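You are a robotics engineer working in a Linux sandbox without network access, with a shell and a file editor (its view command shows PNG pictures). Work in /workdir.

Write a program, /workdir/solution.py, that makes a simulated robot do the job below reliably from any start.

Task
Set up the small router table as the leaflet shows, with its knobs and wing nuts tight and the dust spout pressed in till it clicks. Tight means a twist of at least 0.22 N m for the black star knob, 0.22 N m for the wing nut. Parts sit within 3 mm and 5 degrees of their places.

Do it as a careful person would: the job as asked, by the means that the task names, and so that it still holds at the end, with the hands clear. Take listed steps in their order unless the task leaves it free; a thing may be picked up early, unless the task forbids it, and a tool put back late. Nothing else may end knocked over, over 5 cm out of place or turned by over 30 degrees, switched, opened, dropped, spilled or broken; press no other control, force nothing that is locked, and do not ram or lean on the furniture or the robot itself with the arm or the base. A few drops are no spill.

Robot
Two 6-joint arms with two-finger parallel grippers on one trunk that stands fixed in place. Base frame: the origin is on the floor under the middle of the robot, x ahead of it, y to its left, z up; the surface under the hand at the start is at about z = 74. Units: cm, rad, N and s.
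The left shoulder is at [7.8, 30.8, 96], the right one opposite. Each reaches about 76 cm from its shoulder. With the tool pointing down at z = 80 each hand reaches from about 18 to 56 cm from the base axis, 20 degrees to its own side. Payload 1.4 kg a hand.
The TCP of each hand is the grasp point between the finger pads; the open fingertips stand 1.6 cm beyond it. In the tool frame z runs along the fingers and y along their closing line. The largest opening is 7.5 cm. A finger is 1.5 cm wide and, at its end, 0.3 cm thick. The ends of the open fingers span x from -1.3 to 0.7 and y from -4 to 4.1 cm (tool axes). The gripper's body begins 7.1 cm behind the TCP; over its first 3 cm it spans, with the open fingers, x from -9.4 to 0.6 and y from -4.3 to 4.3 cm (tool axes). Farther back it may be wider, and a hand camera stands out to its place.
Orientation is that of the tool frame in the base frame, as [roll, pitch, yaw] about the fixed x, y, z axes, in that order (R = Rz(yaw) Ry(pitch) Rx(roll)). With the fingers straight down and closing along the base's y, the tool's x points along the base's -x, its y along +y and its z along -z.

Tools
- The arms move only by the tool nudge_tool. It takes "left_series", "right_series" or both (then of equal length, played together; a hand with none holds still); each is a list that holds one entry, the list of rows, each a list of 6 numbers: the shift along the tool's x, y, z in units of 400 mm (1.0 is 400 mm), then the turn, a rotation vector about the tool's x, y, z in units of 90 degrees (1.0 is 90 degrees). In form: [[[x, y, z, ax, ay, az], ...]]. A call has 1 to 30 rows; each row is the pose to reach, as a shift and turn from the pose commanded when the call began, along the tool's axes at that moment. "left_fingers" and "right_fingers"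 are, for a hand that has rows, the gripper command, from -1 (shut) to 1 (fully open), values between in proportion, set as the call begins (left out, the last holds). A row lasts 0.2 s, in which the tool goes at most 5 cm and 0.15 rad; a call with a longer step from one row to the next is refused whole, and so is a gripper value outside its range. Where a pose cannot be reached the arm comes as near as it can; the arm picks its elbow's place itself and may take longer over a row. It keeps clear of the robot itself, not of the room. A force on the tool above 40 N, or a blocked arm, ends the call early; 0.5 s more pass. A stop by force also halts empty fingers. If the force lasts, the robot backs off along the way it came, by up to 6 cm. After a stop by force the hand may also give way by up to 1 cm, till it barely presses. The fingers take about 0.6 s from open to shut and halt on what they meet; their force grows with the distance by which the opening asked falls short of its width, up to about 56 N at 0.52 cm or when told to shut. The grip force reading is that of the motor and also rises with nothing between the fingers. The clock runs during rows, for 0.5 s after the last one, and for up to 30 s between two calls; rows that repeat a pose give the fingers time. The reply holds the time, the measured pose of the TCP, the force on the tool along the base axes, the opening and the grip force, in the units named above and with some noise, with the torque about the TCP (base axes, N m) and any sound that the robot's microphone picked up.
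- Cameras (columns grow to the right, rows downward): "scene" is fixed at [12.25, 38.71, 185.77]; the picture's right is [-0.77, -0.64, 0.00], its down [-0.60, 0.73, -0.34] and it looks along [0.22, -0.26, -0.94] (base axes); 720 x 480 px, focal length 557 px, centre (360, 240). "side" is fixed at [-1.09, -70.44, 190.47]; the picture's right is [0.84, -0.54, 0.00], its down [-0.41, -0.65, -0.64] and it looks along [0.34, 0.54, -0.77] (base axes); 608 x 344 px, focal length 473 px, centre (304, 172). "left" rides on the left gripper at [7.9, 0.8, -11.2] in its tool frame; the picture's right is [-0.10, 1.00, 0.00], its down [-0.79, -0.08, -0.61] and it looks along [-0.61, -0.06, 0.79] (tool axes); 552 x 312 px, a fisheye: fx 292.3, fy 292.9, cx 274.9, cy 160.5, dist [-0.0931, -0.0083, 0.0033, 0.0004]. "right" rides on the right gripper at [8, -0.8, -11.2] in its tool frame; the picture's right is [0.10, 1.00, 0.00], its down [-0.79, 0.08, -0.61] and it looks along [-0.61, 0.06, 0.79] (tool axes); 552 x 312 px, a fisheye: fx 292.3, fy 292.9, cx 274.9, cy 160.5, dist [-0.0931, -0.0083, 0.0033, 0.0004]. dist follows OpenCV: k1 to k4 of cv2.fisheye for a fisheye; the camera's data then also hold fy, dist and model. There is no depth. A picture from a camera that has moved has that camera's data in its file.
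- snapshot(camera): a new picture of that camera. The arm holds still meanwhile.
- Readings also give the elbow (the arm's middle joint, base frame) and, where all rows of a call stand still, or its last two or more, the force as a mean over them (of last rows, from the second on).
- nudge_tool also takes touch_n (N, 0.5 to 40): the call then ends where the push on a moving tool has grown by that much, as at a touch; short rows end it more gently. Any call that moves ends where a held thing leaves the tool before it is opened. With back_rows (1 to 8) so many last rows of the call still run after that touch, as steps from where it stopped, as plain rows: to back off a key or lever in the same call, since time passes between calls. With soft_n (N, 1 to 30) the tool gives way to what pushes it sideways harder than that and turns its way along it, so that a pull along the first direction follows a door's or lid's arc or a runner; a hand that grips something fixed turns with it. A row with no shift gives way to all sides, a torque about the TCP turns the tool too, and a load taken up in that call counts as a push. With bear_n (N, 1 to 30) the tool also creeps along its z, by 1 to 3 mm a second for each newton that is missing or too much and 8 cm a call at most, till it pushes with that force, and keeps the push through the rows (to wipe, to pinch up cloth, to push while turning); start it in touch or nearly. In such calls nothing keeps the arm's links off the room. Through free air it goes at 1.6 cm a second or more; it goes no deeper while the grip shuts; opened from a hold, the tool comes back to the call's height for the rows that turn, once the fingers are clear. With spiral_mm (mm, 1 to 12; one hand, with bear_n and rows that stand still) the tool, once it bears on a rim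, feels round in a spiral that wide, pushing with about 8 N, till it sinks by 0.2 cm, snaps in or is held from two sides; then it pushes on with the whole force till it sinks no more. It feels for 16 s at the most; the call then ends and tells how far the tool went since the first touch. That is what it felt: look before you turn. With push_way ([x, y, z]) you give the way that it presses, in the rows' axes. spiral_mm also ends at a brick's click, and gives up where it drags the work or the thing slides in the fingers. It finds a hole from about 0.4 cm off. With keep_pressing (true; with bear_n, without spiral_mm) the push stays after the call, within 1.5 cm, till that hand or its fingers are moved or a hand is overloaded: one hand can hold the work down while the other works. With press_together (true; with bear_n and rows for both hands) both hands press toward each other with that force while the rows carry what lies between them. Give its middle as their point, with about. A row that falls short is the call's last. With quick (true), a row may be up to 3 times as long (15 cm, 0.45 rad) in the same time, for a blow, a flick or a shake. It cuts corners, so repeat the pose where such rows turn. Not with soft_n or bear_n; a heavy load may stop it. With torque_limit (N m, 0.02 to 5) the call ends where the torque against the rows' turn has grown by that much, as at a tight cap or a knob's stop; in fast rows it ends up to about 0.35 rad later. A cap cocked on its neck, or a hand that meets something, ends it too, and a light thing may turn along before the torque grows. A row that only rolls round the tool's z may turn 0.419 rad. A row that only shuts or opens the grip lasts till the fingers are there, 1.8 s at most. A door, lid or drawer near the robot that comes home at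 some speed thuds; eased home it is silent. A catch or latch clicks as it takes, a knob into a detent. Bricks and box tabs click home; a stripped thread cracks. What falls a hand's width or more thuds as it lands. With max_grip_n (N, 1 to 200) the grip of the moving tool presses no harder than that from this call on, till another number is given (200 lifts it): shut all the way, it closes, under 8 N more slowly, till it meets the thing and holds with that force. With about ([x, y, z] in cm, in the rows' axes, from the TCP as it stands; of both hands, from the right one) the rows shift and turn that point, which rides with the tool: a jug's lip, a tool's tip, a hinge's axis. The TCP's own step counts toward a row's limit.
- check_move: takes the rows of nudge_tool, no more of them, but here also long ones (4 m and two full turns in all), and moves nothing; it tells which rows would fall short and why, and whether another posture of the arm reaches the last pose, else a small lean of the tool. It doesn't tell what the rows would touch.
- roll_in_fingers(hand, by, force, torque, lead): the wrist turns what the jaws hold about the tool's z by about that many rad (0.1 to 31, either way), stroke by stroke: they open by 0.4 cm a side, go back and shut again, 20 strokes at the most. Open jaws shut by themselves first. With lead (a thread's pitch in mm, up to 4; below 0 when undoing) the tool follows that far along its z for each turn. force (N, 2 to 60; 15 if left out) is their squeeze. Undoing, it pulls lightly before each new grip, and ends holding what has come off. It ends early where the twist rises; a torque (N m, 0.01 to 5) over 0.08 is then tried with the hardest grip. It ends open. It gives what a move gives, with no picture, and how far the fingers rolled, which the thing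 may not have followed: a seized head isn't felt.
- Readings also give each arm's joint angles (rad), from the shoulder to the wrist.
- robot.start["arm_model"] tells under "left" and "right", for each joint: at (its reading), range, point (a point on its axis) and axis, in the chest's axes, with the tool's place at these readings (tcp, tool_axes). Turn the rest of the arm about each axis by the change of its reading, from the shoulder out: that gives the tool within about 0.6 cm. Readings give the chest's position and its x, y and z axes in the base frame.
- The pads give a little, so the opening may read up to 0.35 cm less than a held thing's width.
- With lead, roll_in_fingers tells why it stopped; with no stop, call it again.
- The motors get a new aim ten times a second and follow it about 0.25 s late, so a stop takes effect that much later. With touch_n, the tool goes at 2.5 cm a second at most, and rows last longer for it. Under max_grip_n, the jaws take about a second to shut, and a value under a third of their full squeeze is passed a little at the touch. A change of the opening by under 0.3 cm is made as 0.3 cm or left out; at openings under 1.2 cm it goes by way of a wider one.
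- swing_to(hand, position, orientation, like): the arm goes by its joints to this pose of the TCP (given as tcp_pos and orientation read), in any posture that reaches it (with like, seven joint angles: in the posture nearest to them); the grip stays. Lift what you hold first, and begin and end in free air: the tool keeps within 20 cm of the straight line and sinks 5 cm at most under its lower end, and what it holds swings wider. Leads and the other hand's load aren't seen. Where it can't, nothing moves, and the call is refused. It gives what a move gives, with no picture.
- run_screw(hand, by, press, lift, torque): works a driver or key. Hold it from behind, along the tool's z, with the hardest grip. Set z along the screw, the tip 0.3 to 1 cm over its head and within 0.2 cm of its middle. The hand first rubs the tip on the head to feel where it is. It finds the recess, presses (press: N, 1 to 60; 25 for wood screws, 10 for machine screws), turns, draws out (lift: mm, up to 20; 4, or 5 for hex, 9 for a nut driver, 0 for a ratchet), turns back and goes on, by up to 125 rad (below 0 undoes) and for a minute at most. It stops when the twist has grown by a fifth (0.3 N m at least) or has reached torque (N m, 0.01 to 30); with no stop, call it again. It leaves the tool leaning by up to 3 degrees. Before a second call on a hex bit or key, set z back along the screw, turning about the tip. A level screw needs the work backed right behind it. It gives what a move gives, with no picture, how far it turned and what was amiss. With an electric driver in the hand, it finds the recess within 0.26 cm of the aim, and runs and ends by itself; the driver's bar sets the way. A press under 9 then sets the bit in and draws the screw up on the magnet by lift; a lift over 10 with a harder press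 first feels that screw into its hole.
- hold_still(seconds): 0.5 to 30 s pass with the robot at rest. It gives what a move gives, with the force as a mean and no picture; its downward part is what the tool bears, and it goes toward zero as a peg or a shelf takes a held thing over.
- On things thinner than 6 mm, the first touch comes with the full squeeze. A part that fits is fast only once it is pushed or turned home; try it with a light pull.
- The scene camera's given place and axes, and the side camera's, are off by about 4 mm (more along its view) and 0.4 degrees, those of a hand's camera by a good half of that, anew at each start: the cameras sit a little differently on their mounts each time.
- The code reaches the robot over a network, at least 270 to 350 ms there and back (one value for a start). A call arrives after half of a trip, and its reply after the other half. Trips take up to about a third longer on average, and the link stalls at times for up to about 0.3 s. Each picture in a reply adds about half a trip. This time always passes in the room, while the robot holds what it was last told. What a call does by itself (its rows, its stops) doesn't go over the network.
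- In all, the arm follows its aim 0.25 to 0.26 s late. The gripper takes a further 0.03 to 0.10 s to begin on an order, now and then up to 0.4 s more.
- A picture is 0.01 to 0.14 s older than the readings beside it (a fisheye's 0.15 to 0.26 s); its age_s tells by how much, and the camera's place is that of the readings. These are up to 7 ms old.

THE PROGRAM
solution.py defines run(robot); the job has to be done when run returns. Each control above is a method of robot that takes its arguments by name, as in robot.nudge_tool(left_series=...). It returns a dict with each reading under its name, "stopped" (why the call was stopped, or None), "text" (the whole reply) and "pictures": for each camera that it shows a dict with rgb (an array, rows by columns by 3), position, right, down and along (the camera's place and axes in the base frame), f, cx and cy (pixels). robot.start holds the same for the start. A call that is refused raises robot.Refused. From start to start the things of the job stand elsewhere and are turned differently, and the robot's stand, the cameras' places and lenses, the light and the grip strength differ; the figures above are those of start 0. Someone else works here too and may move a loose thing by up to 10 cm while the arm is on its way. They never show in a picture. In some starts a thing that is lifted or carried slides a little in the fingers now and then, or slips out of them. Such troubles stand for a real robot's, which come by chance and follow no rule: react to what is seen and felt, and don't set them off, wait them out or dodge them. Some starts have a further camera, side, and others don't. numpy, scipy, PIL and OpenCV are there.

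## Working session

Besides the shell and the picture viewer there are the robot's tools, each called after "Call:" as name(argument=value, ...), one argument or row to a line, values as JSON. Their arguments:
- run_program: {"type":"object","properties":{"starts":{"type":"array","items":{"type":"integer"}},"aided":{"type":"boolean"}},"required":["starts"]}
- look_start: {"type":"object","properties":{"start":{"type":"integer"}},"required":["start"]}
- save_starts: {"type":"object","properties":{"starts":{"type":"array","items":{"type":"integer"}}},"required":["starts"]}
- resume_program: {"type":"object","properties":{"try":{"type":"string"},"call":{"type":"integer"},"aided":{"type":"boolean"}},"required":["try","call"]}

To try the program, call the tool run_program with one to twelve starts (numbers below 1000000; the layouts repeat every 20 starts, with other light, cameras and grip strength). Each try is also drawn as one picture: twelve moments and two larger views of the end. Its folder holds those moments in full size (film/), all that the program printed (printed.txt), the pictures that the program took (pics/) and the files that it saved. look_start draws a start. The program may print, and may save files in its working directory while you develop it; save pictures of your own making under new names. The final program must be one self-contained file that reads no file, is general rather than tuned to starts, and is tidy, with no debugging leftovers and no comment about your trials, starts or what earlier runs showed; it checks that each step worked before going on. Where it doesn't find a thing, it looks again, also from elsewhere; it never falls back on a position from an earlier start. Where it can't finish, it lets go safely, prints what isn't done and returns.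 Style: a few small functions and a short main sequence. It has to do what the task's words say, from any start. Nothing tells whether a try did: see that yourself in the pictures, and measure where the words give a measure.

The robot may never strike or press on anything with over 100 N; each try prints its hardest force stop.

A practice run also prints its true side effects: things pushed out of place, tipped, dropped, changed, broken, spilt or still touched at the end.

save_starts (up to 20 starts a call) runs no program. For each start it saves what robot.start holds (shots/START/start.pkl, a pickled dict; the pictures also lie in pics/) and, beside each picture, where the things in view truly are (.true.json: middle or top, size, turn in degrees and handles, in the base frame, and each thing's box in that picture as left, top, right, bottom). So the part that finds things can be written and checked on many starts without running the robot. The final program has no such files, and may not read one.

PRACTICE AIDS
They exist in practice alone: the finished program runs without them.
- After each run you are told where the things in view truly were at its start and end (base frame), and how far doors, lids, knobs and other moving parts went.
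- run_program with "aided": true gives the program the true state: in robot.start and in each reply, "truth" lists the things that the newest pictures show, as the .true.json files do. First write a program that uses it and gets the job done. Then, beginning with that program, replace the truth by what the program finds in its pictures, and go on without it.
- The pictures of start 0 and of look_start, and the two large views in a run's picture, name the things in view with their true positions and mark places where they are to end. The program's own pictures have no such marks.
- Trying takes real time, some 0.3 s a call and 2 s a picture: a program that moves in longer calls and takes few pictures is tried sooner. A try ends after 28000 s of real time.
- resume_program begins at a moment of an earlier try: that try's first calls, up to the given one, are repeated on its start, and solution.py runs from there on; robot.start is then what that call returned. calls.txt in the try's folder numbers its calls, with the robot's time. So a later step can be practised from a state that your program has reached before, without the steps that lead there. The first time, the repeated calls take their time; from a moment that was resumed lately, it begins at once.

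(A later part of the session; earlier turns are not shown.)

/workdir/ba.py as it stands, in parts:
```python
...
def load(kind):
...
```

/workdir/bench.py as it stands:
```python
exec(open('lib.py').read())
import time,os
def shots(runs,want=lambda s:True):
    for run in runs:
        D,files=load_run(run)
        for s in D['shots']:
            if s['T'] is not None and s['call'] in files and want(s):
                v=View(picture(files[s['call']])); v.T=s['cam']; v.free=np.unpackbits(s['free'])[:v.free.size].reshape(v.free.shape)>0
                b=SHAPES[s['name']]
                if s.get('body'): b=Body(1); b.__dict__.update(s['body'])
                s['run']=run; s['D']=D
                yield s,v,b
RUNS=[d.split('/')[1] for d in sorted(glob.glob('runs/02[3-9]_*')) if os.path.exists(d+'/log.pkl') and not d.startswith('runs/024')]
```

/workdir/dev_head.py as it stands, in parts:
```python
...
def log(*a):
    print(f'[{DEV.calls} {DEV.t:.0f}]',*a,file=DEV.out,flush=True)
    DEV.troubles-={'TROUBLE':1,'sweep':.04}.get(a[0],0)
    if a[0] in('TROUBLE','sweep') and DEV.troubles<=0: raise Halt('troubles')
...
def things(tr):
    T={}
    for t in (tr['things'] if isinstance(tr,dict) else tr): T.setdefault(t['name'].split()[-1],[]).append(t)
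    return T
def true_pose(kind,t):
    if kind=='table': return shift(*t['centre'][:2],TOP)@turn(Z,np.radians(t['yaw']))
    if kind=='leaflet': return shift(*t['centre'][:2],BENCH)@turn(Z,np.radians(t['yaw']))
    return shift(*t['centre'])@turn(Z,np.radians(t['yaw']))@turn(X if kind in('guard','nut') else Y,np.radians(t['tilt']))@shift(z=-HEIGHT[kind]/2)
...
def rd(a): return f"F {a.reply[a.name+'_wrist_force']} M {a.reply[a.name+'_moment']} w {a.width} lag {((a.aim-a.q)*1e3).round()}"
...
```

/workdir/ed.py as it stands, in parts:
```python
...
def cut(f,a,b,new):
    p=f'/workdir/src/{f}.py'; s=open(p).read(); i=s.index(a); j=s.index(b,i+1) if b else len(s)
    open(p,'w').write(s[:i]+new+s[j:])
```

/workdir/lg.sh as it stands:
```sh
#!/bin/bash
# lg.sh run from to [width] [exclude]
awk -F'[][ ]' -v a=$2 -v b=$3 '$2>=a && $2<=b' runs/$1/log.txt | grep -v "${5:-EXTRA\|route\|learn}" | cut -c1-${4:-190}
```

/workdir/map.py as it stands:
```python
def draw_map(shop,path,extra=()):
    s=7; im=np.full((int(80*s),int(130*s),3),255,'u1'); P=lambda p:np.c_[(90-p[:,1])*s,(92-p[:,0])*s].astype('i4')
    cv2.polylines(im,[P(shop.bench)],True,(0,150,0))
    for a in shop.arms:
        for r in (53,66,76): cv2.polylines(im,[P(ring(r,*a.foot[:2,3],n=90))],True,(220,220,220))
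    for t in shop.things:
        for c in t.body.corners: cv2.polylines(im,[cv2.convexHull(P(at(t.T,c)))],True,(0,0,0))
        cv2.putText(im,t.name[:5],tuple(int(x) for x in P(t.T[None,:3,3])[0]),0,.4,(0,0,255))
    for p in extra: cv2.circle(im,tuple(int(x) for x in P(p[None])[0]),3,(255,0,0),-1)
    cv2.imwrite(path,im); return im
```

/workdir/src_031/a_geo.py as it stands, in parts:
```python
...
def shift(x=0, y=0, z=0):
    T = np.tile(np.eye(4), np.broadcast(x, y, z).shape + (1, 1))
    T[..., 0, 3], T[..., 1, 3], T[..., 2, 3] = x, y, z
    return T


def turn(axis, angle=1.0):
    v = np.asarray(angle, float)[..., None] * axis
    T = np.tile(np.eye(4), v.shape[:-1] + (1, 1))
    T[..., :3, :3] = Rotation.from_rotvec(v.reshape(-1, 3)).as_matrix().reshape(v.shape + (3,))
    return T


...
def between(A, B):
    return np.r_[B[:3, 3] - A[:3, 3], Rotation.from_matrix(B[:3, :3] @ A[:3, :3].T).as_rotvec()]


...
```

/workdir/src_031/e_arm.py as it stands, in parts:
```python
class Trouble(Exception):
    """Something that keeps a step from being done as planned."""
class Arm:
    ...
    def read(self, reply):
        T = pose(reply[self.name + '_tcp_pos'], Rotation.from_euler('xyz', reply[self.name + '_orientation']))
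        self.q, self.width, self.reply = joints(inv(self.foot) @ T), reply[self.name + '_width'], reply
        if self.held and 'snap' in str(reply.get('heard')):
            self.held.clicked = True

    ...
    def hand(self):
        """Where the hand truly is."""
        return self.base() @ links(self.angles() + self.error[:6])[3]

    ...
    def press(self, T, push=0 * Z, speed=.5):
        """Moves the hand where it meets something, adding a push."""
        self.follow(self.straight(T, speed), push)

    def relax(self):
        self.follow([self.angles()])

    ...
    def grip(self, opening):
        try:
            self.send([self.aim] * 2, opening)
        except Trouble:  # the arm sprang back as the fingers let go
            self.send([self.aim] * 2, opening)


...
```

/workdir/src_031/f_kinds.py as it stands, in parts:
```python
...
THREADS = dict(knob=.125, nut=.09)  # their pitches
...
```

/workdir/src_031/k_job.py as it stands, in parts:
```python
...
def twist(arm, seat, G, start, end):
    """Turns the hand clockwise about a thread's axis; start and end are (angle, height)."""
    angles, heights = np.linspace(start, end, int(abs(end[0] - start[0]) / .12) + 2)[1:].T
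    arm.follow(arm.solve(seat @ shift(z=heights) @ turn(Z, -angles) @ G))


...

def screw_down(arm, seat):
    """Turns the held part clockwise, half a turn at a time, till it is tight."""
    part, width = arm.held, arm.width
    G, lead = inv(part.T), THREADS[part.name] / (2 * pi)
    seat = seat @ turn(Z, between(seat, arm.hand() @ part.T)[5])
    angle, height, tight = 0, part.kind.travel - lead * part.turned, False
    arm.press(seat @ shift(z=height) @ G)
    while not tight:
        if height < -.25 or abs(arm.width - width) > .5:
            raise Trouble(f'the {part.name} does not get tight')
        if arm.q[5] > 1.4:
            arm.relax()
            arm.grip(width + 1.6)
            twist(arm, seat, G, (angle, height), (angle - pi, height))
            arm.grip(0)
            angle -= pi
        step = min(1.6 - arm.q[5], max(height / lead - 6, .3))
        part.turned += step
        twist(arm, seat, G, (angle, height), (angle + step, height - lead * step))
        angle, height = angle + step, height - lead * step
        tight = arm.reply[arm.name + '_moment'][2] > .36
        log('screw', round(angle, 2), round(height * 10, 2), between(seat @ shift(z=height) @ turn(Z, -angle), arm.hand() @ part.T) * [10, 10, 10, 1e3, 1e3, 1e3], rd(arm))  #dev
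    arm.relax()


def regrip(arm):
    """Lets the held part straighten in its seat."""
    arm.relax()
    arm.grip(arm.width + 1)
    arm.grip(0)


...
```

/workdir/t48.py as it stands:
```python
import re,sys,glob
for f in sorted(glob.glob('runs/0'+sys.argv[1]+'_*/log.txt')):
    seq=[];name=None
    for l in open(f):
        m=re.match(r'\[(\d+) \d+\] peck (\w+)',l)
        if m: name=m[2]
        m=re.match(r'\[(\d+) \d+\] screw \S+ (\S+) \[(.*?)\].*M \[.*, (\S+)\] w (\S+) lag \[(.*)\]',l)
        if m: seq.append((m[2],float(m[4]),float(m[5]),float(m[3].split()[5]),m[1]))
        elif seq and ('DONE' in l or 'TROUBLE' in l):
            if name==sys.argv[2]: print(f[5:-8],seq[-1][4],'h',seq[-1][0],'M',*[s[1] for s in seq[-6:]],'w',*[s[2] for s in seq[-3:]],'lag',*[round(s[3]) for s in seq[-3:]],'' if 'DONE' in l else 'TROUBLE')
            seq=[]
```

```bash
cd /workdir && python3 t48.py 31 nut 2>&1 | cut -c1-220 | head -40;  python3 t48.py 31 knob 2>&1 | cut -c1-220 | head -30; grep -n "screw" runs/031_start21/log.txt | sed -n '/./p' | tail -22 | cut -c1-200
```

```text
031_start21 650 h 0.13 M 0.09 0.11 0.13 0.19 0.35 0.28 w 3.46 3.46 3.42 lag 24 46 44 TROUBLE
031_start24 695 h 0.14 M 0.07 0.09 0.1 0.14 0.29 0.49 w 3.48 3.48 3.48 lag 18 30 53 
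031_start24 834 h 0.13 M 0.12 0.05 0.09 0.18 0.34 0.46 w 3.48 3.46 3.46 lag 21 40 51 
031_start25 659 h 0.17 M 0.07 0.05 0.08 0.13 0.16 0.4 w 3.48 3.48 3.48 lag 16 23 44 
031_start25 818 h 0.14 M 0.08 0.06 0.07 0.14 0.28 0.35 w 3.48 3.48 3.48 lag 21 32 45 TROUBLE
031_start28 740 h 0.17 M 0.09 0.08 0.07 0.11 0.19 0.4 w 3.48 3.48 3.48 lag 15 25 42 
031_start28 905 h 0.14 M 0.1 0.09 0.1 0.12 0.29 0.62 w 3.51 3.51 3.51 lag 26 41 65 
031_start29 585 h 0.17 M 0.09 0.08 0.1 0.13 0.24 0.4 w 3.48 3.48 3.48 lag 12 21 44 
031_start29 723 h 0.14 M 0.06 0.1 0.07 0.22 0.35 0.56 w 3.46 3.46 3.46 lag 19 40 67 
031_start32 622 h 0.17 M 0.08 0.09 0.08 0.13 0.19 0.4 w 3.46 3.46 3.46 lag 16 26 44 
031_start32 909 h 0.13 M 0.07 0.09 0.1 0.11 0.25 0.41 w 3.46 3.46 3.46 lag 8 30 51 
031_start35 748 h 0.14 M 0.03 0.08 0.09 0.12 0.32 0.47 w 3.5 3.5 3.5 lag 12 36 57 
031_start35 893 h 0.17 M 0.05 0.07 0.09 0.11 0.21 0.37 w 3.47 3.47 3.47 lag 10 20 38 
031_start36 654 h 0.09 M 0.06 0.1 0.14 0.28 0.21 -0.01 w 3.46 3.4 0.34 lag 38 36 -17 TROUBLE
031_start38 792 h 0.17 M 0.06 0.07 0.09 0.11 0.18 0.37 w 3.47 3.47 3.47 lag 14 21 44 
031_start38 930 h 0.13 M 0.05 0.1 0.04 0.17 0.35 0.51 w 3.47 3.47 3.47 lag 20 33 62 
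031_start39 807 h 0.17 M 0.09 0.04 0.06 0.12 0.2 0.44 w 3.46 3.46 3.46 lag 15 27 43 
031_start21 255 h 0.66 M 0.07 0.07 0.08 0.09 0.31 0.59 w 3.5 3.5 3.5 lag 18 30 58 
031_start21 387 h 0.66 M 0.05 0.1 0.09 0.09 0.31 0.63 w 3.5 3.5 3.5 lag 13 29 64 
031_start22 398 h 0.66 M 0.04 0.05 0.08 0.13 0.33 0.62 w 3.5 3.5 3.5 lag 15 31 62 
031_start22 492 h 0.66 M 0.08 0.11 0.07 0.11 0.3 0.62 w 3.51 3.51 3.51 lag 8 25 59 
031_start24 269 h 0.67 M 0.06 0.11 0.09 0.06 0.14 0.41 w 3.51 3.51 3.51 lag 14 20 36 
031_start24 378 h 0.66 M 0.08 0.04 0.08 0.14 0.3 0.63 w 3.5 3.5 3.5 lag 10 31 62 
031_start25 278 h 0.67 M 0.04 0.05 0.09 0.09 0.29 0.51 w 3.5 3.5 3.5 lag 16 33 53 
031_start25 388 h 0.67 M 0.05 0.1 0.03 0.11 0.24 0.58 w 3.5 3.5 3.5 lag 10 27 55 
031_start28 285 h 0.66 M 0.08 0.1 0.04 0.13 0.31 0.6 w 3.51 3.51 3.51 lag 10 23 55 
031_start28 381 h 0.66 M 0.1 0.11 0.07 0.13 0.31 0.61 w 3.51 3.51 3.51 lag 21 29 63 
031_start29 225 h 0.66 M 0.06 0.1 0.1 0.13 0.29 0.59 w 3.51 3.51 3.51 lag 9 32 53 
031_start29 337 h 0.66 M 0.1 0.08 0.06 0.15 0.29 0.6 w 3.51 3.51 3.51 lag 9 24 61 
031_start32 238 h 0.66 M 0.08 0.1 0.08 0.12 0.24 0.52 w 3.51 3.51 3.51 lag 14 28 50 
031_start32 328 h 0.66 M 0.07 0.06 0.11 0.13 0.34 0.67 w 3.53 3.53 3.53 lag 16 30 62 
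031_start34 264 h 0.66 M 0.06 0.07 0.11 0.13 0.34 0.6 w 3.5 3.5 3.5 lag 14 36 63 
031_start34 354 h 0.66 M 0.04 0.07 0.06 0.09 0.29 0.54 w 3.51 3.51 3.51 lag 4 23 54 
031_start35 277 h 0.67 M 0.05 0.08 0.11 0.11 0.27 0.48 w 3.5 3.5 3.5 lag 11 24 48 
031_start35 389 h 0.62 M 0.03 0.11 0.05 0.15 0.34 0.72 w 3.5 3.5 3.5 lag 16 35 72 
031_start36 246 h 0.67 M 0.11 0.09 0.11 0.13 0.26 0.51 w 3.5 3.5 3.5 lag 10 29 53 
031_start36 359 h 0.67 M 0.08 0.09 0.11 0.12 0.21 0.43 w 3.5 3.5 3.5 lag 14 26 46 
031_start38 258 h 0.66 M 0.14 0.06 0.1 0.15 0.28 0.61 w 3.51 3.51 3.51 lag 13 27 43 
031_start38 352 h 0.66 M 0.08 0.1 0.1 0.1 0.29 0.53 w 3.51 3.51 3.51 lag 14 29 64 
031_start39 406 h 0.6 M 0.08 0.07 0.07 0.13 0.23 0.53 w 3.49 3.49 3.49 lag 9 25 56 
031_start39 519 h 0.66 M 0.07 0.07 0.1 0.09 0.19 0.41 w 3.51 3.51 3.51 lag 9 18 41 
800:[605 1626] screw 1.3 2.56 [ 1.91  0.62  0.12  2.31 -4.02 12.78] F [-2.5, 1.6, -0.4] M [0.06, -0.03, 0.09] w 3.46 lag [-10.  14. -23.  30.  24.  25.]
804:[610 1644] screw 1.3 2.11 [ 1.51  0.3   0.47  2.29 -3.97 16.06] F [-1.4, 1.6, -0.5] M [0.1, 0.24, 0.09] w 3.46 lag [ -8.  15. -23.  30.  24.  29.]
808:[615 1661] screw 1.3 1.66 [ 1.35  0.33  0.01  3.07 -2.16 11.72] F [-1.6, 1.5, 0.4] M [0.14, 0.21, 0.06] w 3.5 lag [ -8.  13. -23.  29.  24.  25.]
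812:[620 1679] screw 1.3 1.21 [ 1.4   0.   -0.43  2.3  -3.93 14.23] F [-1.9, 1.2, -0.6] M [0.2, 0.32, 0.09] w 3.5 lag [ -7.  14. -26.  33.  24.  29.]
816:[625 1695] screw 0.63 0.86 [ 1.74 -0.46  0.21 -5.05 -2.8  19.7 ] F [-2.0, 2.0, 0.5] M [-0.04, 0.35, 0.13] w 3.46 lag [-11.  15. -24.  32.  19.  30.]
818:[626 1696] screw 0.93 0.82 [ 1.57 -0.34 -0.   -5.99 -2.78 16.54] F [-0.8, 1.8, -0.3] M [0.03, 0.36, 0.08] w 3.46 lag [-12.  16. -26.  33.  17.  27.]
820:[627 1698] screw 1.23 0.77 [ 1.16 -0.11  0.13  0.99 -3.77 15.62] F [0.0, 2.5, 0.5] M [0.15, 0.28, 0.09] w 3.46 lag [ -8.  16. -25.  32.  23.  30.]
824:[632 1710] screw -1.61 0.73 [ 0.42 -0.26 -0.48 -0.14 -1.83  8.63] F [4.4, -1.4, 1.2] M [0.35, 0.3, 0.05] w 3.46 lag [ -7. -27.  11. -18.  22.  23.]
826:[633 1712] screw -1.31 0.69 [ 0.69 -0.22 -0.53 -1.73 -2.7   6.75] F [2.7, -1.5, 1.0] M [0.2, 0.09, 0.04] w 3.46 lag [ -9. -27.  11. -15.  21.  20.]
828:[634 1714] screw -1.01 0.64 [ 0.55 -0.04 -0.41 -2.36 -2.6  16.94] F [2.9, -0.2, 0.0] M [-0.18, -0.13, 0.1] w 3.46 lag [-10. -26.  10. -17.  22.  29.]
830:[635 1715] screw -0.71 0.6 [ 0.83 -0.07 -0.44 -0.93  0.56 13.39] F [2.8, 0.2, 1.2] M [-0.16, -0.01, 0.07] w 3.46 lag [-10. -30.  15. -20.  22.  25.]
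832:[636 1717] screw -0.41 0.56 [ 0.88 -0.32 -0.36 -1.29  1.11 16.04] F [4.0, 0.9, 0.1] M [-0.23, 0.06, 0.08] w 3.46 lag [ -9. -30.  16. -20.  22.  28.]
834:[637 1718] screw -0.11 0.52 [ 1.38 -0.13 -0.38 -1.68 -1.1  20.1 ] F [4.4, 0.1, -1.4] M [-0.24, 0.14, 0.08] w 3.46 lag [-10. -30.  15.  29.  23.  31.]
836:[638 1720] screw 0.19 0.47 [ 1.48 -0.16 -0.4  -4.3  -3.06 10.16] F [0.9, 2.1, -1.3] M [-0.15, 0.15, 0.09] w 3.46 lag [-11. -27. -27.  33.  19.  21.]
838:[639 1722] screw 0.49 0.43 [ 1.74  0.06  0.05 -0.1  -4.61 14.98] F [-0.4, 3.0, 0.3] M [-0.2, 0.29, 0.09] w 3.46 lag [ -9.  15. -25.  32.  24.  27.]
840:[640 1723] screw 0.79 0.39 [ 1.74 -0.03  0.11  0.03 -4.05 11.4 ] F [-1.5, 2.2, 0.2] M [-0.05, 0.09, 0.09] w 3.46 lag [ -9.  14. -24.  31.  23.  24.]
842:[641 1725] screw 1.09 0.34 [ 1.62 -0.29 -0.21  1.59 -5.34 12.31] F [-2.3, 1.0, -1.0] M [0.05, 0.31, 0.09] w 3.46 lag [ -7.  15. -26.  34.  25.  27.]
844:[642 1726] screw 1.37 0.3 [ 1.61  0.95 -0.3   1.   -5.08 15.73] F [-3.5, 0.8, 0.7] M [0.0, -0.24, 0.11] w 3.46 lag [  5.  16. -28.  34.  23.  26.]
848:[647 1739] screw -1.47 0.26 [ 0.63 -0.25 -0.2   0.52 -4.95 18.61] F [1.4, -0.2, 0.4] M [-0.11, -0.22, 0.13] w 3.46 lag [ -7. -25.  10. -18.  24.  34.]
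850:[648 1741] screw -1.17 0.22 [ 0.58  0.01 -0.07  0.01 -3.6  24.28] F [2.5, -0.3, 1.2] M [-0.16, -0.1, 0.19] w 3.46 lag [ -8. -25.  11. -20.  25.  37.]
852:[649 1743] screw -0.87 0.18 [ 0.8  -0.32  0.04 -2.59 -2.08 46.19] F [2.4, 0.1, 1.2] M [-0.17, -0.05, 0.35] w 3.46 lag [-10. -27.  14. -22.  26.  58.]
854:[650 1744] screw -0.57 0.13 [ 2.19 -0.03  0.24  2.42 -7.16 44.18] F [2.7, 0.3, 1.3] M [0.1, 0.01, 0.28] w 3.42 lag [ -8. -28.  16. -18.  34.  56.]
```

```bash
cd /workdir && ls runs/031_start24; cat runs/031_start24/printed.txt | head -20; tail -5 runs/031_start24/calls.txt; ls runs/031_start24/film | head -20
```

```text
calls.txt
film
film.png
log.pkl
log.txt
pics
printed.txt
solution.py
929 2491.0 s nudge_tool
930 2493.3 s nudge_tool
931 2493.7 s snapshot
932 2494.3 s snapshot
933 2500.5 s nudge_tool
00_0s.png
01_51s.png
02_118s.png
03_219s.png
04_361s.png
05_575s.png
06_882s.png
07_1098s.png
08_1351s.png
09_1587s.png
10_2064s.png
11_2501s.png
```

```bash
cd /workdir && sed -n '/^def gripper/,/^def table_shape/p' src/b_body.py; grep -n "TIPS\|^BENCH\|TOP =" src/a_geo.py src/b_body.py src/d_kin.py; cat t28.py; cat ed.py
```

```text
src/a_geo.py:16:BENCH, TOP = 74.0, 82.2  # heights of the bench and of the router table's top
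src/d_kin.py:10:TIPS = np.array([[-.5, 0, 1.5], [.6, 0, 1.5]])  # the corners of the fingers' ends
"""debug candidates: t28.py run call name"""
exec(open('bench.py').read())
run,call,name=sys.argv[1],int(sys.argv[2]),sys.argv[3]
D,files=load_run(run); s=[s for s in D['shots'] if s['call']==call and s['tag']=='note'][0]
S=pickle.loads(D['states'][max([k for k in D['states'] if k<=call] or [min(D['states'])])]); bench=S['rest']['bench']
v=View(picture(files[call])); v.T=s['cam']; v.free=np.unpackbits(s['free'])[:v.free.size].reshape(v.free.shape)>0
for t in S['things']:
    if t['name'] in('table','leaflet'):
        b=SHAPES[t['name']]
        if 'body' in t: b=Body(1); b.__dict__.update(t['body'])
        v.blank(b,t['T'])
kind=KINDS[name]; ti=tints(v)[0]
like=v.free/(1+(((ti-kind.colour[:3])/kind.colour[3:])**2).sum(-1)**3)
ims=[overlay(v,[],1.2),cv2.resize(np.dstack([like*255]*3).astype('u1'),None,fx=1.2,fy=1.2)]
for t in s['truth'].get(name,[]):
    T=true_pose(name,t); print('truth',t['centre'],t['yaw'],t['tilt'])
    c=np.array(t['centre']); area=cv2.intersectConvexConvex(bench,ring(8+SHAPES[name].size()/4,*c[:2]).astype('f4'))[1][:,0]
    m=np.zeros(v.free.shape,'u1')
    for p in SHAPES[name].patches: cv2.fillConvexPoly(m,cv2.convexHull(v.pixel(at(T,p)).astype('i4')),1)
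    if (m&v.free).any(): print('colour',np.percentile(ti[(m>0)&v.free],[15,50,85],axis=0).T,kind.colour)
    for n in sys.argv[3:]:
        C=candidates(v,n,area,BENCH,())
        for k in C: print(n,k.middle(),round(k.score,2),np.array(k.dev),'tilt',np.degrees(np.arccos(k.T[2,2].clip(-1,1))).round(),'yaw',np.degrees(np.arctan2(k.T[1,0],k.T[0,0])).round())
        ims.append(overlay(v,[(k.body,k.T) for k in C],1.2))
grid(ims,2,'view/sv.png')
def sub(f,*pairs):
    p=f'/workdir/src/{f}.py'; s=open(p).read()
    for a,b in zip(pairs[::2],pairs[1::2]):
        assert s.count(a)==1,(f,s.count(a),a)
        s=s.replace(a,b)
    open(p,'w').write(s)
def cut(f,a,b,new):
    p=f'/workdir/src/{f}.py'; s=open(p).read(); i=s.index(a); j=s.index(b,i+1) if b else len(s)
    open(p,'w').write(s[:i]+new+s[j:])
```

```bash
cd /workdir && ./lg.sh 031_start39 45 130 200 "EXTRA\|route\|learn\|follow"
```

```text
[46 143] held fence share 0.84 moved [-0.24 -0.34 -0.37  0.01 -0.14  0.04] truth [3.56 5.65 2.18] tilt 2.3/3 yaw 176.3/176.0 w 1.4
[49 152] held fence share 0.92 moved [-0.04 -0.02 -0.02  0.01 -0.   -0.03] truth [3.6 4.5 0.8] tilt 1.9/2 yaw -179.6/-180.0 w 1.4
[53 160] examine fence [49.85 48.99 76.4 ]
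[55 166]    noted fence [50.04 47.86 76.42] 0.52 [0.74 0.57] [ 4.38 -7.37  0.22] tilt 0.2/0 yaw 0.3/-180.0
[55 166] plan fence [50.04 47.86] 25 cost 3.1 left first 0.0 to [50.32 30.3 ] 0.0 lean 5.0 5.0
[58 184] part fence share 0.44 moved [-1.58 -1.25 -0.07  0.21  0.08  0.16] truth [ 2.83 -8.71  0.15] tilt 0.0/0 yaw 0.5/-180.0
[60 187] part fence share 0.45 moved [-0.07 -0.42 -0.07  0.18 -0.    0.04] truth [ 2.76 -9.2   0.06] tilt 0.2/0 yaw 0.5/-180.0
[62 191] grip fence 5.98 F [3.8, 0.1, 4.1] M [-0.23, 0.84, 0.01] w 5.98 lag [  7.  29.  12. -20. -15.  11.]
[64 193] held fence share 0.22 moved [-0.57 -0.03 -0.1  -0.05 -0.25  0.02] truth [  4.13 -10.82   0.58] tilt 0.4/1 yaw 0.6/-179.0 w 5.98
[64 193] TROUBLE the fence is not in the hand as it should be
[67 198] pull 0.6246303504218673 F [0.4, 0.6, -5.6] M [-0.11, -0.06, -0.01] w 5.98 lag [  1. -70. -16.  12.   9.  -1.]
[71 209] held fence share 0.34 moved [-6.4  -0.15 -4.24 -0.06 12.29 -0.01] truth [1.25 4.83 3.62] tilt 13.8/1 yaw -92.7/87.0 w 5.98
[80 230] table seen scene 0.74 [-0.05 -0.03  0.17  0.   -0.    0.  ]
[80 230]    noted block [ 55.42 -21.42  75.79] 0.87 [0.87 1.  ] [ 6.22  3.78 -0.06] tilt 0.1/0 yaw 53.1/53.0
[80 230]    noted washer [ 33.01 -23.55  74.4 ] 0.87 [0.87 1.  ] [ 6.1   2.49 -0.03] tilt 0.1/0 yaw 0.0/42.0
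[80 230]    noted washer [74.31 -9.39 74.4 ] 0.85 [0.86 0.98] [ 5.05  4.08 -0.01] tilt 0.1/0 yaw 10.0/7.0
[80 230]    noted featherboard [40.62 59.79 74.61] 0.77 [0.9 0.8] [3.22 2.89 0.06] tilt 0.2/0 yaw -109.2/-109.0
[80 230]    noted riser [33.47 33.76 74.6 ] 0.77 [0.81 0.94] [ 4.67  2.58 -0.05] tilt 0.2/0 yaw 104.8/104.0
[80 230]    noted rack [58.53 -7.84 74.6 ] 0.75 [0.89 0.77] None
[80 230]    noted guard [66.32 -2.1  75.3 ] 0.69 [0.79 0.82] [ 5.21  3.99 -0.01] tilt 20.9/21 yaw -160.4/-162.0
[80 230]    noted spout [50.5  71.72 75.92] 0.68 [0.74 0.89] [2.96 3.22 0.21] tilt 94.4/94 yaw 29.0/-153.0
[80 230]    noted knob [41.07 -1.81 75.17] 0.67 [0.77 0.83] [5.71 1.87 0.02] tilt 0.0/0 yaw 8.0/1.0
[80 230]    noted knob [ 49.89 -10.7   75.17] 0.66 [0.76 0.8 ] [ 5.91  2.95 -0.  ] tilt 0.0/0 yaw 52.8/176.0
[80 230]    noted nut [66.81 -9.15 74.62] 0.64 [0.69 0.9 ] [ 6.08  3.64 -0.8 ] tilt 90.0/90 yaw -169.8/-168.0
[80 230]    noted nut [36.12  4.42 74.62] 0.57 [0.63 0.88] [ 6.21  2.35 -0.8 ] tilt 90.0/90 yaw 160.6/157.0
[81 230] table seen side 0.22 [-0.16 -0.19  0.07 -0.   -0.   -0.01]
[81 230] plan fence [49.6  30.31] 25 cost 3.3 left first 0.6 to goal 1.2 lean 10.0 10.0
[81 230] plan fence [49.6  30.31] 25 cost 3.3 left first 0.6 to goal 1.2 lean 10.0 10.0
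[84 248] part fence share 0.47 moved [ 9.58 -1.29  0.94  0.15 -1.82 -0.16] truth [6.79 3.73 0.93] tilt 1.8/0 yaw -92.9/87.0
[86 251] part fence share 0.4 moved [-0.05 -0.01 -1.39  0.21  0.64 -0.04] truth [ 7.02  3.64 -0.46] tilt 0.7/0 yaw -92.9/87.0
[88 255] grip fence 0.0 F [-0.2, 1.5, 1.0] M [0.04, -0.01, -0.03] w 0.0 lag [ -8.  23.  16. -15.  13.  -4.]
[90 259] TROUBLE the fingers missed the fence
[95 271] table seen scene 0.75 [-0.05 -0.03  0.16  0.   -0.    0.  ]
[95 271]    noted washer [ 33.01 -23.55  74.4 ] 0.87 [0.87 1.  ] [ 6.08  2.47 -0.03] tilt 0.1/0 yaw 0.0/42.0
[95 271]    noted washer [74.31 -9.4  74.4 ] 0.86 [0.86 1.  ] [ 5.13  4.04 -0.01] tilt 0.1/0 yaw 10.0/7.0
[95 271]    noted block [ 55.42 -21.43  75.79] 0.85 [0.85 1.  ] [ 6.21  3.73 -0.07] tilt 0.2/0 yaw 53.2/53.0
[95 271]    noted featherboard [40.62 59.79 74.61] 0.77 [0.9 0.8] [3.21 2.87 0.06] tilt 0.2/0 yaw -109.2/-109.0
[95 271]    noted riser [33.45 33.75 74.6 ] 0.77 [0.82 0.91] [ 4.53  2.51 -0.01] tilt 0.1/0 yaw 103.9/104.0
[95 271]    noted rack [58.53 -7.84 74.6 ] 0.75 [0.89 0.77] None
[95 271]    noted guard [66.32 -2.1  75.3 ] 0.69 [0.79 0.81] [ 5.24  3.95 -0.01] tilt 20.9/21 yaw -160.4/-162.0
[95 271]    noted spout [50.5  71.72 75.92] 0.67 [0.74 0.87] [2.99 3.22 0.22] tilt 94.4/94 yaw 29.1/-153.0
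[95 271]    noted knob [41.07 -1.8  75.17] 0.66 [0.77 0.8 ] [5.72 1.95 0.02] tilt 0.0/0 yaw 8.1/1.0
[95 271]    noted knob [ 49.89 -10.7   75.17] 0.66 [0.77 0.8 ] [5.87 3.   0.  ] tilt 0.0/0 yaw 52.7/176.0
[95 271]    noted nut [66.81 -9.15 74.62] 0.64 [0.69 0.89] [ 6.08  3.64 -0.8 ] tilt 90.0/90 yaw -169.8/-168.0
[95 271]    noted nut [36.11  4.42 74.62] 0.59 [0.63 0.91] [ 6.2   2.33 -0.8 ] tilt 90.0/90 yaw 160.6/157.0
[96 271] table seen side 0.23 [-0.13 -0.26  0.05 -0.   -0.   -0.01]
[96 271] plan fence [50.5  30.16] 25 cost 3.3 left first 0.3 to goal 1.6 lean 26.0 26.0
[96 271] plan fence [50.5  30.16] 25 cost 3.3 left first 0.3 to goal 1.6 lean 26.0 26.0
[98 286] part fence share 0.38 moved [-2.72 -1.66 -0.72 -0.43  8.12 -1.7 ] truth [ 4.7   2.1  -1.43] tilt 8.2/0 yaw -94.6/87.0
[100 289] part fence share 0.29 moved [ 0.13  0.57  0.11 -0.   -0.1   1.08] truth [ 4.78  2.74 -1.32] tilt 8.1/0 yaw -93.5/87.0
[100 289] TROUBLE the fence is not where it was
[106 302] table seen scene 0.74 [-0.05 -0.03  0.16  0.   -0.    0.  ]
[106 302]    noted washer [ 33.01 -23.55  74.4 ] 0.87 [0.87 1.  ] [ 6.09  2.48 -0.03] tilt 0.1/0 yaw 0.0/42.0
[106 302]    noted washer [74.31 -9.4  74.4 ] 0.85 [0.86 0.98] [ 5.08  4.03 -0.01] tilt 0.1/0 yaw 0.0/7.0
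[106 302]    noted block [ 55.42 -21.43  75.79] 0.85 [0.85 1.  ] [ 6.25  3.75 -0.06] tilt 0.2/0 yaw 53.1/53.0
[106 302]    noted featherboard [40.62 59.79 74.61] 0.78 [0.9  0.81] [3.22 2.86 0.05] tilt 0.1/0 yaw -109.3/-109.0
[106 302]    noted riser [33.45 33.75 74.6 ] 0.77 [0.82 0.9 ] [ 4.52  2.52 -0.01] tilt 0.1/0 yaw 103.8/104.0
[106 302]    noted rack [58.53 -7.84 74.6 ] 0.75 [0.89 0.77] None
[106 302]    noted guard [66.32 -2.11 75.3 ] 0.69 [0.79 0.82] [ 5.23  3.94 -0.01] tilt 20.9/21 yaw -160.5/-162.0
[106 302]    noted spout [50.5  71.73 75.91] 0.68 [0.74 0.88] [2.99 3.34 0.09] tilt 94.4/94 yaw 29.0/-153.0
[106 302]    noted knob [ 49.89 -10.71  75.17] 0.66 [0.76 0.81] [5.94 2.92 0.  ] tilt 0.0/0 yaw 52.8/176.0
[106 302]    noted knob [41.08 -1.82 75.17] 0.65 [0.77 0.79] [5.76 1.8  0.02] tilt 0.0/0 yaw 8.2/1.0
[106 302]    noted nut [66.82 -9.15 74.62] 0.64 [0.69 0.88] [ 6.16  3.63 -0.84] tilt 90.0/90 yaw -169.6/-168.0
[106 302]    noted nut [36.11  4.42 74.62] 0.59 [0.63 0.91] [ 6.2   2.33 -0.8 ] tilt 90.0/90 yaw 160.6/157.0
[107 302] table seen side 0.3 [-0.13 -0.15  0.12 -0.   -0.   -0.01]
[107 302] plan fence [50.57 30.01] 25 cost 5.8 left first 2.2 to goal 2.1 lean 9.0 5.0
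[110 319] table left share 0.59 sd [0.29 0.64 0.69 5.35 5.55 3.11]
[110 319]    on top fence [50.49 30.15 84.52] 0.5 [0.53 0.92] [ 3.86  3.47 -0.79] tilt 0.2/0 yaw 87.0/87.0
[110 319] plan fence [50.49 30.15] 25 cost 6.4 left first 2.5 to goal 2.3 lean 0.0 0.0
[112 324] part fence share 0.82 moved [ 1.1  -0.05  0.16  0.06  0.08  0.18] truth [ 4.99  3.39 -0.63] tilt 0.2/0 yaw 87.2/87.0
[114 326] part fence share 0.76 moved [-0.94  1.09 -0.36  0.17  0.04  0.16] truth [ 4.06  4.41 -0.99] tilt 0.2/0 yaw 87.3/87.0
[116 330] grip fence 1.4 F [-1.2, -1.3, 3.4] M [-0.11, 0.32, 0.12] w 1.4 lag [  8.  36.   0.  -9. -17.  10.]
[118 332] held fence share 0.69 moved [ 0.22 -0.21 -0.09  0.13  0.29 -0.15] truth [ 4.31  3.06 -0.22] tilt 0.2/0 yaw 87.3/87.0 w 1.4
[118 332] STATE held
[122 346] table left share 0.78 sd [0.55 1.09 1.26 8.14 7.95 5.28]
[122 346] held fence share 0.81 moved [-0.16 -0.07 -0.23  0.13 -0.16  0.03] truth [5.22 3.02 0.4 ] tilt 1.0/1 yaw -92.8/-93.0 w 1.4
[124 349] table left share 0.8 sd [0.5  0.99 1.17 8.02 7.3  5.3 ]
[124 349] held fence share 0.78 moved [0.06 0.02 0.06 0.   0.12 0.04] truth [5.19 3.32 0.29] tilt 0.9/1 yaw -93.1/-93.0 w 1.4
[128 355] peck fence 0 [-1.67  0.23 26.65 -3.35  6.33  3.71] F [3.3, -0.4, 3.9] M [0.0, -0.17, 0.13] w 1.4 lag [  7. -15.  27. -55. -18.  14.] TRUE [-1.43 -1.25 27.  ] tilt 1 yaw 0.0 [10. 21. 16. 25. 
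```

```bash
cd /workdir && grep -A14 "drag spout" runs/03[01]_*/log.txt | grep "drag spout\|dragged\|pressed\|drawn\|part spout\|noted spout" | cut -c6-230; grep -n "def gripper" -A16 src/*.py | cut -c1-200
```

```text
030_start10/log.txt:[74 278] drag spout left [-5.54 -2.3   0.  ] cost 2.4 roll lean side [ 0.6   1.14 -0.5 ] [ 0.51  1.43  0.64 -0.03  0.54  0.82]
030_start10/log.txt-[77 295] part spout share 0.47 moved [-1.35  0.26 -0.34 -0.07  0.15  1.17] truth [-2.18  5.06 -0.05] tilt 94.1/94 yaw -155.2/25.0
030_start10/log.txt-[79 302] pressed [-1.61  0.8   2.29 -3.21  4.69  1.96] F [-6.8, -3.8, 5.3] M [-0.05, -0.02, -0.04] w 0.0 lag [ -2.  73. -19.  76. -27.   8.]
030_start10/log.txt-[85 325]    noted spout [69.42 58.43 76.64] 0.5 [0.62 0.72] [-0.82  3.27  0.43] tilt 0.2/0 yaw -0.1/-157.0
030_start10/log.txt-[85 325] dragged [-5.54 -2.3   0.  ] [-3.47 -1.67  0.74]
030_start11/log.txt:[39 179] drag spout left [-3.92  0.78  0.  ] cost 3.5 roll lean side [ 1.2  1.2 -0.5] [ 0.59  1.54  0.58 -0.17  0.58  1.4 ]
030_start11/log.txt-[42 197] part spout share 0.05 moved [ 0.84  0.33  0.38 -0.01 -0.01  0.14] truth [-33.31  53.36   0.71] tilt 93.9/94 yaw 126.7/22.0
030_start14/log.txt:[56 227] drag spout left [-7.85  1.56  0.  ] cost 1.8 roll lean side [ 1.5   0.96 -0.5 ] [ 0.46  1.3   0.9  -0.01  0.39  1.88]
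030_start14/log.txt-[59 249] part spout share 0.54 moved [-2.55 -5.97  2.64 -0.53 -0.55  0.91] truth [12.32  9.25  3.4 ] tilt 93.4/94 yaw 176.8/-11.0
030_start14/log.txt-[61 255] pressed [-0.42  2.4   2.45 -0.03  0.3   3.72] F [-6.1, -2.3, 5.5] M [-0.01, -0.01, 0.05] w 0.0 lag [-2. 60. -3. 77. 14.  3.]
030_start14/log.txt-[66 275]    noted spout [69.69 60.02 76.86] 0.49 [0.63 0.68] [11.85 12.22  2.55] tilt 0.6/0 yaw 10.2/-173.0
030_start14/log.txt-[66 275] dragged [-7.85  1.56  0.  ] [-3.79  0.59  0.73]
030_start5/log.txt:[42 178] drag spout left [-1.84 -1.84  0.  ] cost 0.8 roll lean side [-1.5   0.78  0.  ] [ 0.53  1.28  0.84  0.28  0.06 -1.52]
030_start5/log.txt-[45 196] part spout share 0.59 moved [-1.04  1.27  0.35 -0.02 -0.01 -0.11] truth [7.8  0.95 1.39] tilt 94.0/94 yaw 99.7/-80.0
030_start5/log.txt-[47 202] pressed [ 2.11 -1.57 -1.07  0.67 -2.07 -4.29] F [-3.5, -2.8, 3.2] M [0.0, 0.03, -0.08] w 0.0 lag [  2.  48.   2.  21. -30.  -5.]
030_start5/log.txt-[51 212]    noted spout [65.64 59.56 76.03] 0.55 [0.74 0.64] [8.39 1.59 1.26] tilt 94.0/94 yaw 103.2/-162.0
030_start5/log.txt-[51 212] dragged [-1.84 -1.84  0.  ] [-1.52 -0.33  0.04]
030_start6/log.txt:[40 148] drag spout left [-3.33 -2.22  0.  ] cost 0.9 roll lean side [-0.6   0.84 -0.25] [ 0.28  1.26  0.79  0.21  0.24 -0.37]
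030_start6/log.txt-[42 161] part spout share 0.55 moved [ 0.83  2.49  0.33  0.1  -0.07  0.27] truth [5.48 0.43 0.83] tilt 94.1/94 yaw -122.0/57.0
030_start6/log.txt-[44 167] pressed [ 2.01  0.91  1.44 -0.2  -7.28  0.12] F [-1.8, -1.6, 4.8] M [-0.04, 0.04, 0.01] w 0.0 lag [ -8.  50.  42.  21. -31.  20.]
030_start6/log.txt-[48 181]    noted spout [73.32 44.16 75.96] 0.68 [0.84 0.73] [ 8.16 -0.37  0.61] tilt 94.1/94 yaw -112.9/128.0
030_start6/log.txt-[48 181] dragged [-3.33 -2.22  0.  ] [ 0.28  1.22 -0.  ]
030_start6/log.txt:[48 181] drag spout left [-4.24 -4.24  0.  ] cost 1.9 roll lean side [ 1.2   0.96 -0.75] [0.32 1.19 1.05 0.08 0.66 1.78]
030_start6/log.txt-[51 200] part spout share 0.59 moved [-3.42  0.17 -0.14  0.02 -0.01  0.8 ] truth [ 4.41 -0.06  0.48] tilt 94.1/94 yaw -112.1/128.0
030_start6/log.txt-[53 205] pressed [ 0.95 -0.57  1.48 -2.79 -9.23 -5.06] F [-5.9, -2.1, 5.1] M [0.01, 0.03, 0.03] w 0.0 lag [ -1.  55.  -9.  36.  -2. -25.]
030_start6/log.txt-[57 220]    noted spout [71.24 40.75 76.6 ] 0.64 [0.85 0.65] [ 6.41 -1.53 -0.01] tilt 0.1/0 yaw 10.1/-136.0
030_start6/log.txt-[57 220] dragged [-4.24 -4.24  0.  ] [-1.7  -3.45  0.66]
031_start34/log.txt:[367 991] drag spout left [-7.85  1.56  0.  ] hold 0.2 cost 5.6 1.5 [] lean 62.0
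031_start34/log.txt-[369 1008] part spout share 0.51 moved [-0.02 -1.56  1.5  -0.03 -0.1  -1.57] truth [  6.03 -10.74   2.29] tilt 93.6/94 yaw 167.1/-11.0
031_start34/log.txt-[371 1014] pressed [-0.67  1.93 -0.83  0.05  6.52  1.17] F [-1.2, -0.3, 5.3] M [-0.05, 0.01, 0.05] w 0.0 lag [-11.  69.  21.  56.  13.  10.]
031_start34/log.txt-[373 1022] drawn [-22.37  -2.93 -33.31] F [5.8, 1.4, 0.6] M [0.0, 0.06, 0.04] w 0.0 lag [ 16. -19.  32.  41.   0.  12.]
031_start34/log.txt-[376 1032] dragged [-7.85  1.56  0.  ] None
src/d_kin.py:37:def gripper(width):
src/d_kin.py-38-    """The fingers at this opening and the gripper's body, in the hand's frame."""
src/d_kin.py-39-    body = Body(1).solid([(x, y, z) for x in (-9.4, .9) for y in (-4.3, 4.3) for z in (-7.1, -10)])
src/d_kin.py-40-    for side in (-1, 1):
src/d_kin.py-41-        for pair in zip(FINGER, FINGER[1:]):
src/d_kin.py-42-            body.solid([(x, side * (width / 2 + y), z) for z, back, thick in pair for x in (back - .1, .75) for y in (0, thick)])
src/d_kin.py-43-    return body
src/d_kin.py-44-
src/d_kin.py-45-
src/d_kin.py:46:def gripper_balls(width):
src/d_kin.py-47-    """Balls (x, y, z, radius) that fill the fingers, the gripper's body, its camera and the wrist. They are the more
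src/d_kin.py-48-    generous the farther they are from the fingertips."""
src/d_kin.py-49-    rows = [(1.35, -.6, .15), (.6, -1.4, .22), (-.5, -2.6, .35), (-1.8, -4.3, .6), (-3.2, -6.6, .95), (-5.3, -9.7, 1.3)]
src/d_kin.py-50-    fingers = [(x, side * (width / 2 + r), z, r) for z, back, r in rows for x in np.linspace(back + r, .7 - r, 4) for side in (-1, 1)]
src/d_kin.py-51-    body = [(x, y, -9, 2.3) for x in (-7.8, -4.4, -1) for y in (-2.6, 0, 2.6)]
src/d_kin.py-52-    return np.array(fingers + body + [(-4.4, 0, -13, 4.2), (-4.4, 0, -19, 4.2), (3.5, 0, -14, 2), *((8.5, y, -11.4, 2.1) for y in (-1.6, 1.6))])
```

```bash
cd /workdir && cat > t51.py <<'E'
exec(open('bench.py').read())
import json
for n in range(20):
    f=glob.glob(f'shots/{n}/pics/*scene.true.json')[0]; tr=json.load(open(f)); T=things(tr)
    s=T['spout'][0]; c=np.array(s['centre']); 
    out=[]
    for y in (30,-30):
        d=c[:2]-[6,y]; P=true_pose('spout',s); ax=P[:2,2]
        out.append(f"r {norm(d):.1f} axis-vs-radial {np.degrees(np.arctan2(np.cross(d,ax),d@ax)):.0f}")
    print(n,c[:2],s['tilt'],*out,sep=' | ')
E
python3 t51.py; cat dry.py | head -70
```

```text
0 | [61.8 51.1] | 94 | r 59.7 axis-vs-radial 157 | r 98.4 axis-vs-radial 123
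1 | [58.4 73. ] | 94 | r 67.8 axis-vs-radial -49 | r 115.6 axis-vs-radial -73
2 | [61.8 56.2] | 94 | r 61.6 axis-vs-radial 123 | r 102.7 axis-vs-radial 91
3 | [39.8 50.4] | 94 | r 39.5 axis-vs-radial -51 | r 87.2 axis-vs-radial -87
4 | [65.9 56.3] | 94 | r 65.4 axis-vs-radial -152 | r 105.1 axis-vs-radial 177
5 | [66.4 59.8] | 94 | r 67.4 axis-vs-radial -106 | r 108.2 axis-vs-radial -136
6 | [72.5 42.9] | 94 | r 67.7 axis-vs-radial 46 | r 98.7 axis-vs-radial 9
7 | [62.6 60.6] | 94 | r 64.3 axis-vs-radial 151 | r 106.8 axis-vs-radial 121
8 | [38.  56.2] | 94 | r 41.4 axis-vs-radial -96 | r 91.9 axis-vs-radial -127
9 | [62.8 64.7] | 94 | r 66.6 axis-vs-radial -169 | r 110.4 axis-vs-radial 163
10 | [73.1 59.6] | 94 | r 73.3 axis-vs-radial 1 | r 111.9 axis-vs-radial -28
11 | [72.4 65. ] | 94 | r 75.1 axis-vs-radial -79 | r 115.9 axis-vs-radial -106
12 | [51.3 72.4] | 94 | r 62.0 axis-vs-radial 67 | r 112.0 axis-vs-radial 44
13 | [38.5 50.3] | 94 | r 38.3 axis-vs-radial -43 | r 86.6 axis-vs-radial -79
14 | [72.3 58.5] | 94 | r 72.2 axis-vs-radial -34 | r 110.6 axis-vs-radial -64
15 | [67.3 46.4] | 94 | r 63.5 axis-vs-radial 52 | r 98.0 axis-vs-radial 16
16 | [55.7 57.3] | 94 | r 56.7 axis-vs-radial 53 | r 100.5 axis-vs-radial 22
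17 | [55.1 58.9] | 94 | r 57.0 axis-vs-radial 36 | r 101.6 axis-vs-radial 5
18 | [50.4 57.8] | 94 | r 52.4 axis-vs-radial 44 | r 98.4 axis-vs-radial 13
19 | [50.2 71.4] | 94 | r 60.6 axis-vs-radial 164 | r 110.6 axis-vs-radial 141
exec(open('lib.py').read())
import types,time,traceback,os
VERB=os.environ.get('V')
def log(*a):
    if VERB and (a[0] in('plan','drag','haul') or VERB=='2'): print('  ',*a)
    if a[0]=='plan': EV.append(a[1][:4]+('!' if isinstance(a[2],str) else a[6][0]+f'{a[5]:.0f}'))
    if a[0]=='drag': EV.append('DRAG')
    if a[0]=='haul': EV.append(f'HAUL{a[2][:2].round()}y{a[8]:.0f}e{a[10]:.0f}{a[11] or ""}')
rd=off=tru=shot=freeze=lambda *a:None
def follow(s,path,push=0,opening=None):
    if np.isinf(strain(np.array(path))).any(): EV.append('LIMIT')
    s.q=s.aim=np.array(path[-1]); s.width=opening or s.width; s.reply={'left_moment':[0,0,1],'heard':'snap'}; return np.zeros(6)
Arm.follow=follow; Arm.look=lambda s:None; Arm.settle=lambda s:None
def grip(s,o): s.width=o or W[0]
Arm.grip=grip; W=[0]
_pick=pick
def pick(shop,arm,part,G,width): W[0]=width; _pick(shop,arm,part,G,width)
sight_part=sight_held=lambda *a:None
sight_table=lambda shop,*a:shop.table.T
def examine(shop,part):
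    p=part.middle(); arm=shop.nearest(p); travel(shop,arm,viewpoint(shop,arm,p+1.2*(at(part.T,part.body.edges[::7,:3])-p),16+norm(np.ptp(part.body.edges[:,:3],axis=0))/3),7.5); e=arm.camera()[:3,3]-p; VIEWS.append(f'{np.degrees(np.arccos(unit(e)[2])):.0f}/{norm(e):.0f}'); return part
thread_takes=lambda *a:True
check=lambda *a:None; snap_in=lambda *a:None
CACHE=pickle.load(open('dry.pkl','rb')) if os.path.exists('dry.pkl') else {}
for st in map(int,sys.argv[1:]):
    S=pickle.load(open(f'shots/{st}/start.pkl','rb')); tr=all_truth(st); EV=[]; VIEWS=[]; t0=time.time()
    shop=Shop(types.SimpleNamespace(start=S))
    if st not in CACHE:
        v=View(S['pictures']['scene']); b=bench_outline(v); L=find(v,['leaflet'],b)[0]; v.blank(L.body,L.T); R=find(v,['rack'],b)
        CACHE[st]=b,L.T,R[0].T if R else None; pickle.dump(CACHE,open('dry.pkl','wb'))
    shop.bench,L,R=CACHE[st]
    shop.things+=[Thing(k,true_pose(k,t)) for k,ts in tr.items() for t in ts if k in HEIGHT or k=='table']+[Thing('leaflet',L)]+([Thing('rack',R)] if R is not None else [])
    shop.table=shop.named('table')[0]
    shop.things.append(Thing('stores',shift(0,5+max(at(t.T,t.body.edges[:,:3])[:,1].max() for t in shop.loose()),BENCH)))
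    if os.environ.get('CACHE'): continue
    try:
        while shop.steps: fit(shop); shop.steps.pop(0)
    except Trouble as e: EV.append(f'TROUBLE {e}'); exec(open('map.py').read()); draw_map(shop,f'view/map{st}.png'); pickle.dump([(t.name,t.T) for t in shop.things],open(f'/tmp/th{st}.pkl','wb'))
    print(st,*EV,*(VIEWS if VERB else []),f'{time.time()-t0:.0f}s',flush=True)/workdir/t51.py:9: DeprecationWarning: Arrays of 2-dimensional vectors are deprecated. Use arrays of 3-dimensional vectors instead. (deprecated in NumPy 2.0)
  out.append(f"r {norm(d):.1f} axis-vs-radial {np.degrees(np.arctan2(np.cross(d,ax),d@ax)):.0f}")
```

```bash
cd /workdir && cat > /tmp/e.py <<'E'
from ed import *
cut('k_job','def screw_down','def regrip','''def reach_back(arm, seat, G, height, start, end, opening):
    """Opens the fingers, takes them back round a thread's axis and closes them to this opening."""
    arm.relax()
    arm.grip(5.1)
    twist(arm, seat, G, (start, height), (end, height))
    arm.grip(opening)


def screw_down(arm, seat):
    """Turns the held part clockwise, half a turn at a time, till it is tight. A nut's wings would slip from a grip,
    so the fingers' edges push them."""
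    part, lead, pushed = arm.held, THREADS[arm.held.name] / (2 * pi), arm.held.name == 'nut'
    seat = seat @ turn(Z, between(seat, arm.hand() @ part.T)[5])
    G, angle, height, tight = inv(part.T), 0, part.kind.travel - lead * part.turned, False
    arm.press(seat @ shift(z=height) @ G)
    if pushed:
        reach_back(arm, seat, G, height, 0, -WING_LAG - .1, WING_GAP)
        G, angle = turn(Z, WING_LAG) @ G, -.1
        part.T = inv(G)
    while not tight:
        if arm.q[5] > 1.4:
            reach_back(arm, seat, G, height, angle, angle - pi - .1 * pushed, WING_GAP * pushed)
            angle -= pi + .1 * pushed
        if height < -.25 or abs(arm.width - (WING_GAP if pushed else 3.5)) > .5:
            raise Trouble(f'the {part.name} does not get tight')
        step = min(1.6 - arm.q[5], max(height / lead - 6, .3))
        part.turned += step
        twist(arm, seat, G, (angle, height), (angle + step, height - lead * step))
        angle, height = angle + step, height - lead * step
        tight = arm.reply[arm.name + '_moment'][2] > .36
        log('screw', round(angle, 2), round(height * 10, 2), between(seat @ shift(z=height) @ turn(Z, -angle), arm.hand() @ part.T) * [10, 10, 10, 1e3, 1e3, 1e3], rd(arm))  #dev
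    arm.relax()


''')
E
sed -n 1,36p src/d_kin.py
```

```text
# ---------------------------------------------------------------- the arms

UPPER, FORE, KINK, WRIST = 26.4, 25.22, .2404, 7.39
TOOL = shift(4.4, 0, 16.63)
LOW, HIGH = np.array([-2.5, -1.5, .25, -1.53, -1.53, -2.05]), np.array([2.5, 2.05, 3.05, 1.53, 1.53, 2.05])
PLAY = np.array([1.5, 1.5, .7, 2, 2.2, 1.2]) / 1000
FINGER = [(1.6, -.55, .3), (0, -1.9, .55), (-2.9, -5.6, 1.5), (-4.3, -9.4, 2.3), (-7.1, -9.4, 2.3)]  # z, back edge, thickness
TIPS = np.array([[-.5, 0, 1.5], [.6, 0, 1.5]])  # the corners of the fingers' ends
FRICTION = np.array([[7.5, 18, 15, 22, 20, 15], [7.5, 23, 22, 23, 19, 15]]) / 1000  # how far the joints trail, each way


def links(q):
    """The frames of the shoulder, the elbow, the wrist and the hand, from the arm's foot."""
    q = np.moveaxis(q, -1, 0)
    shoulder = turn(Z, q[0]) @ shift(2, 0, 0) @ turn(Y, q[1])
    elbow = shoulder @ shift(z=UPPER) @ turn(Y, q[2] - KINK)
    wrist = elbow @ shift(z=FORE) @ turn(Y, q[3] + KINK)
    return shoulder, elbow, wrist, wrist @ shift(z=WRIST) @ turn(X, q[4]) @ turn(Z, q[5]) @ TOOL


def joints(T):
    """The joint angles that put the hand at T; beyond its reach the elbow's angle falls below KINK."""
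    x, y, z = np.moveaxis((T @ inv(TOOL))[..., :3, 3], -1, 0)
    R = np.moveaxis(turn(Z, -np.arctan2(y, x)) @ T, (-2, -1), (0, 1))
    pitch = np.arctan2(R[0, 2], R[2, 2]) % (2 * pi)
    r, z = np.hypot(x, y) - 2 - WRIST * np.sin(pitch), z - WRIST * np.cos(pitch)
    cos = (r * r + z * z - UPPER ** 2 - FORE ** 2) / (2 * UPPER * FORE)
    bend = np.arccos(cos.clip(-1, 1))
    shoulder = np.arctan2(r, z) - np.arctan2(FORE * np.sin(bend), UPPER + FORE * np.cos(bend))
    elbow = bend + KINK - (cos - 1).clip(0)
    return np.stack([np.arctan2(y, x), shoulder, elbow, pitch - shoulder - elbow,
                     -np.arcsin(R[1, 2].clip(-1, 1)), np.arctan2(R[1, 0], R[1, 1])], -1)
```

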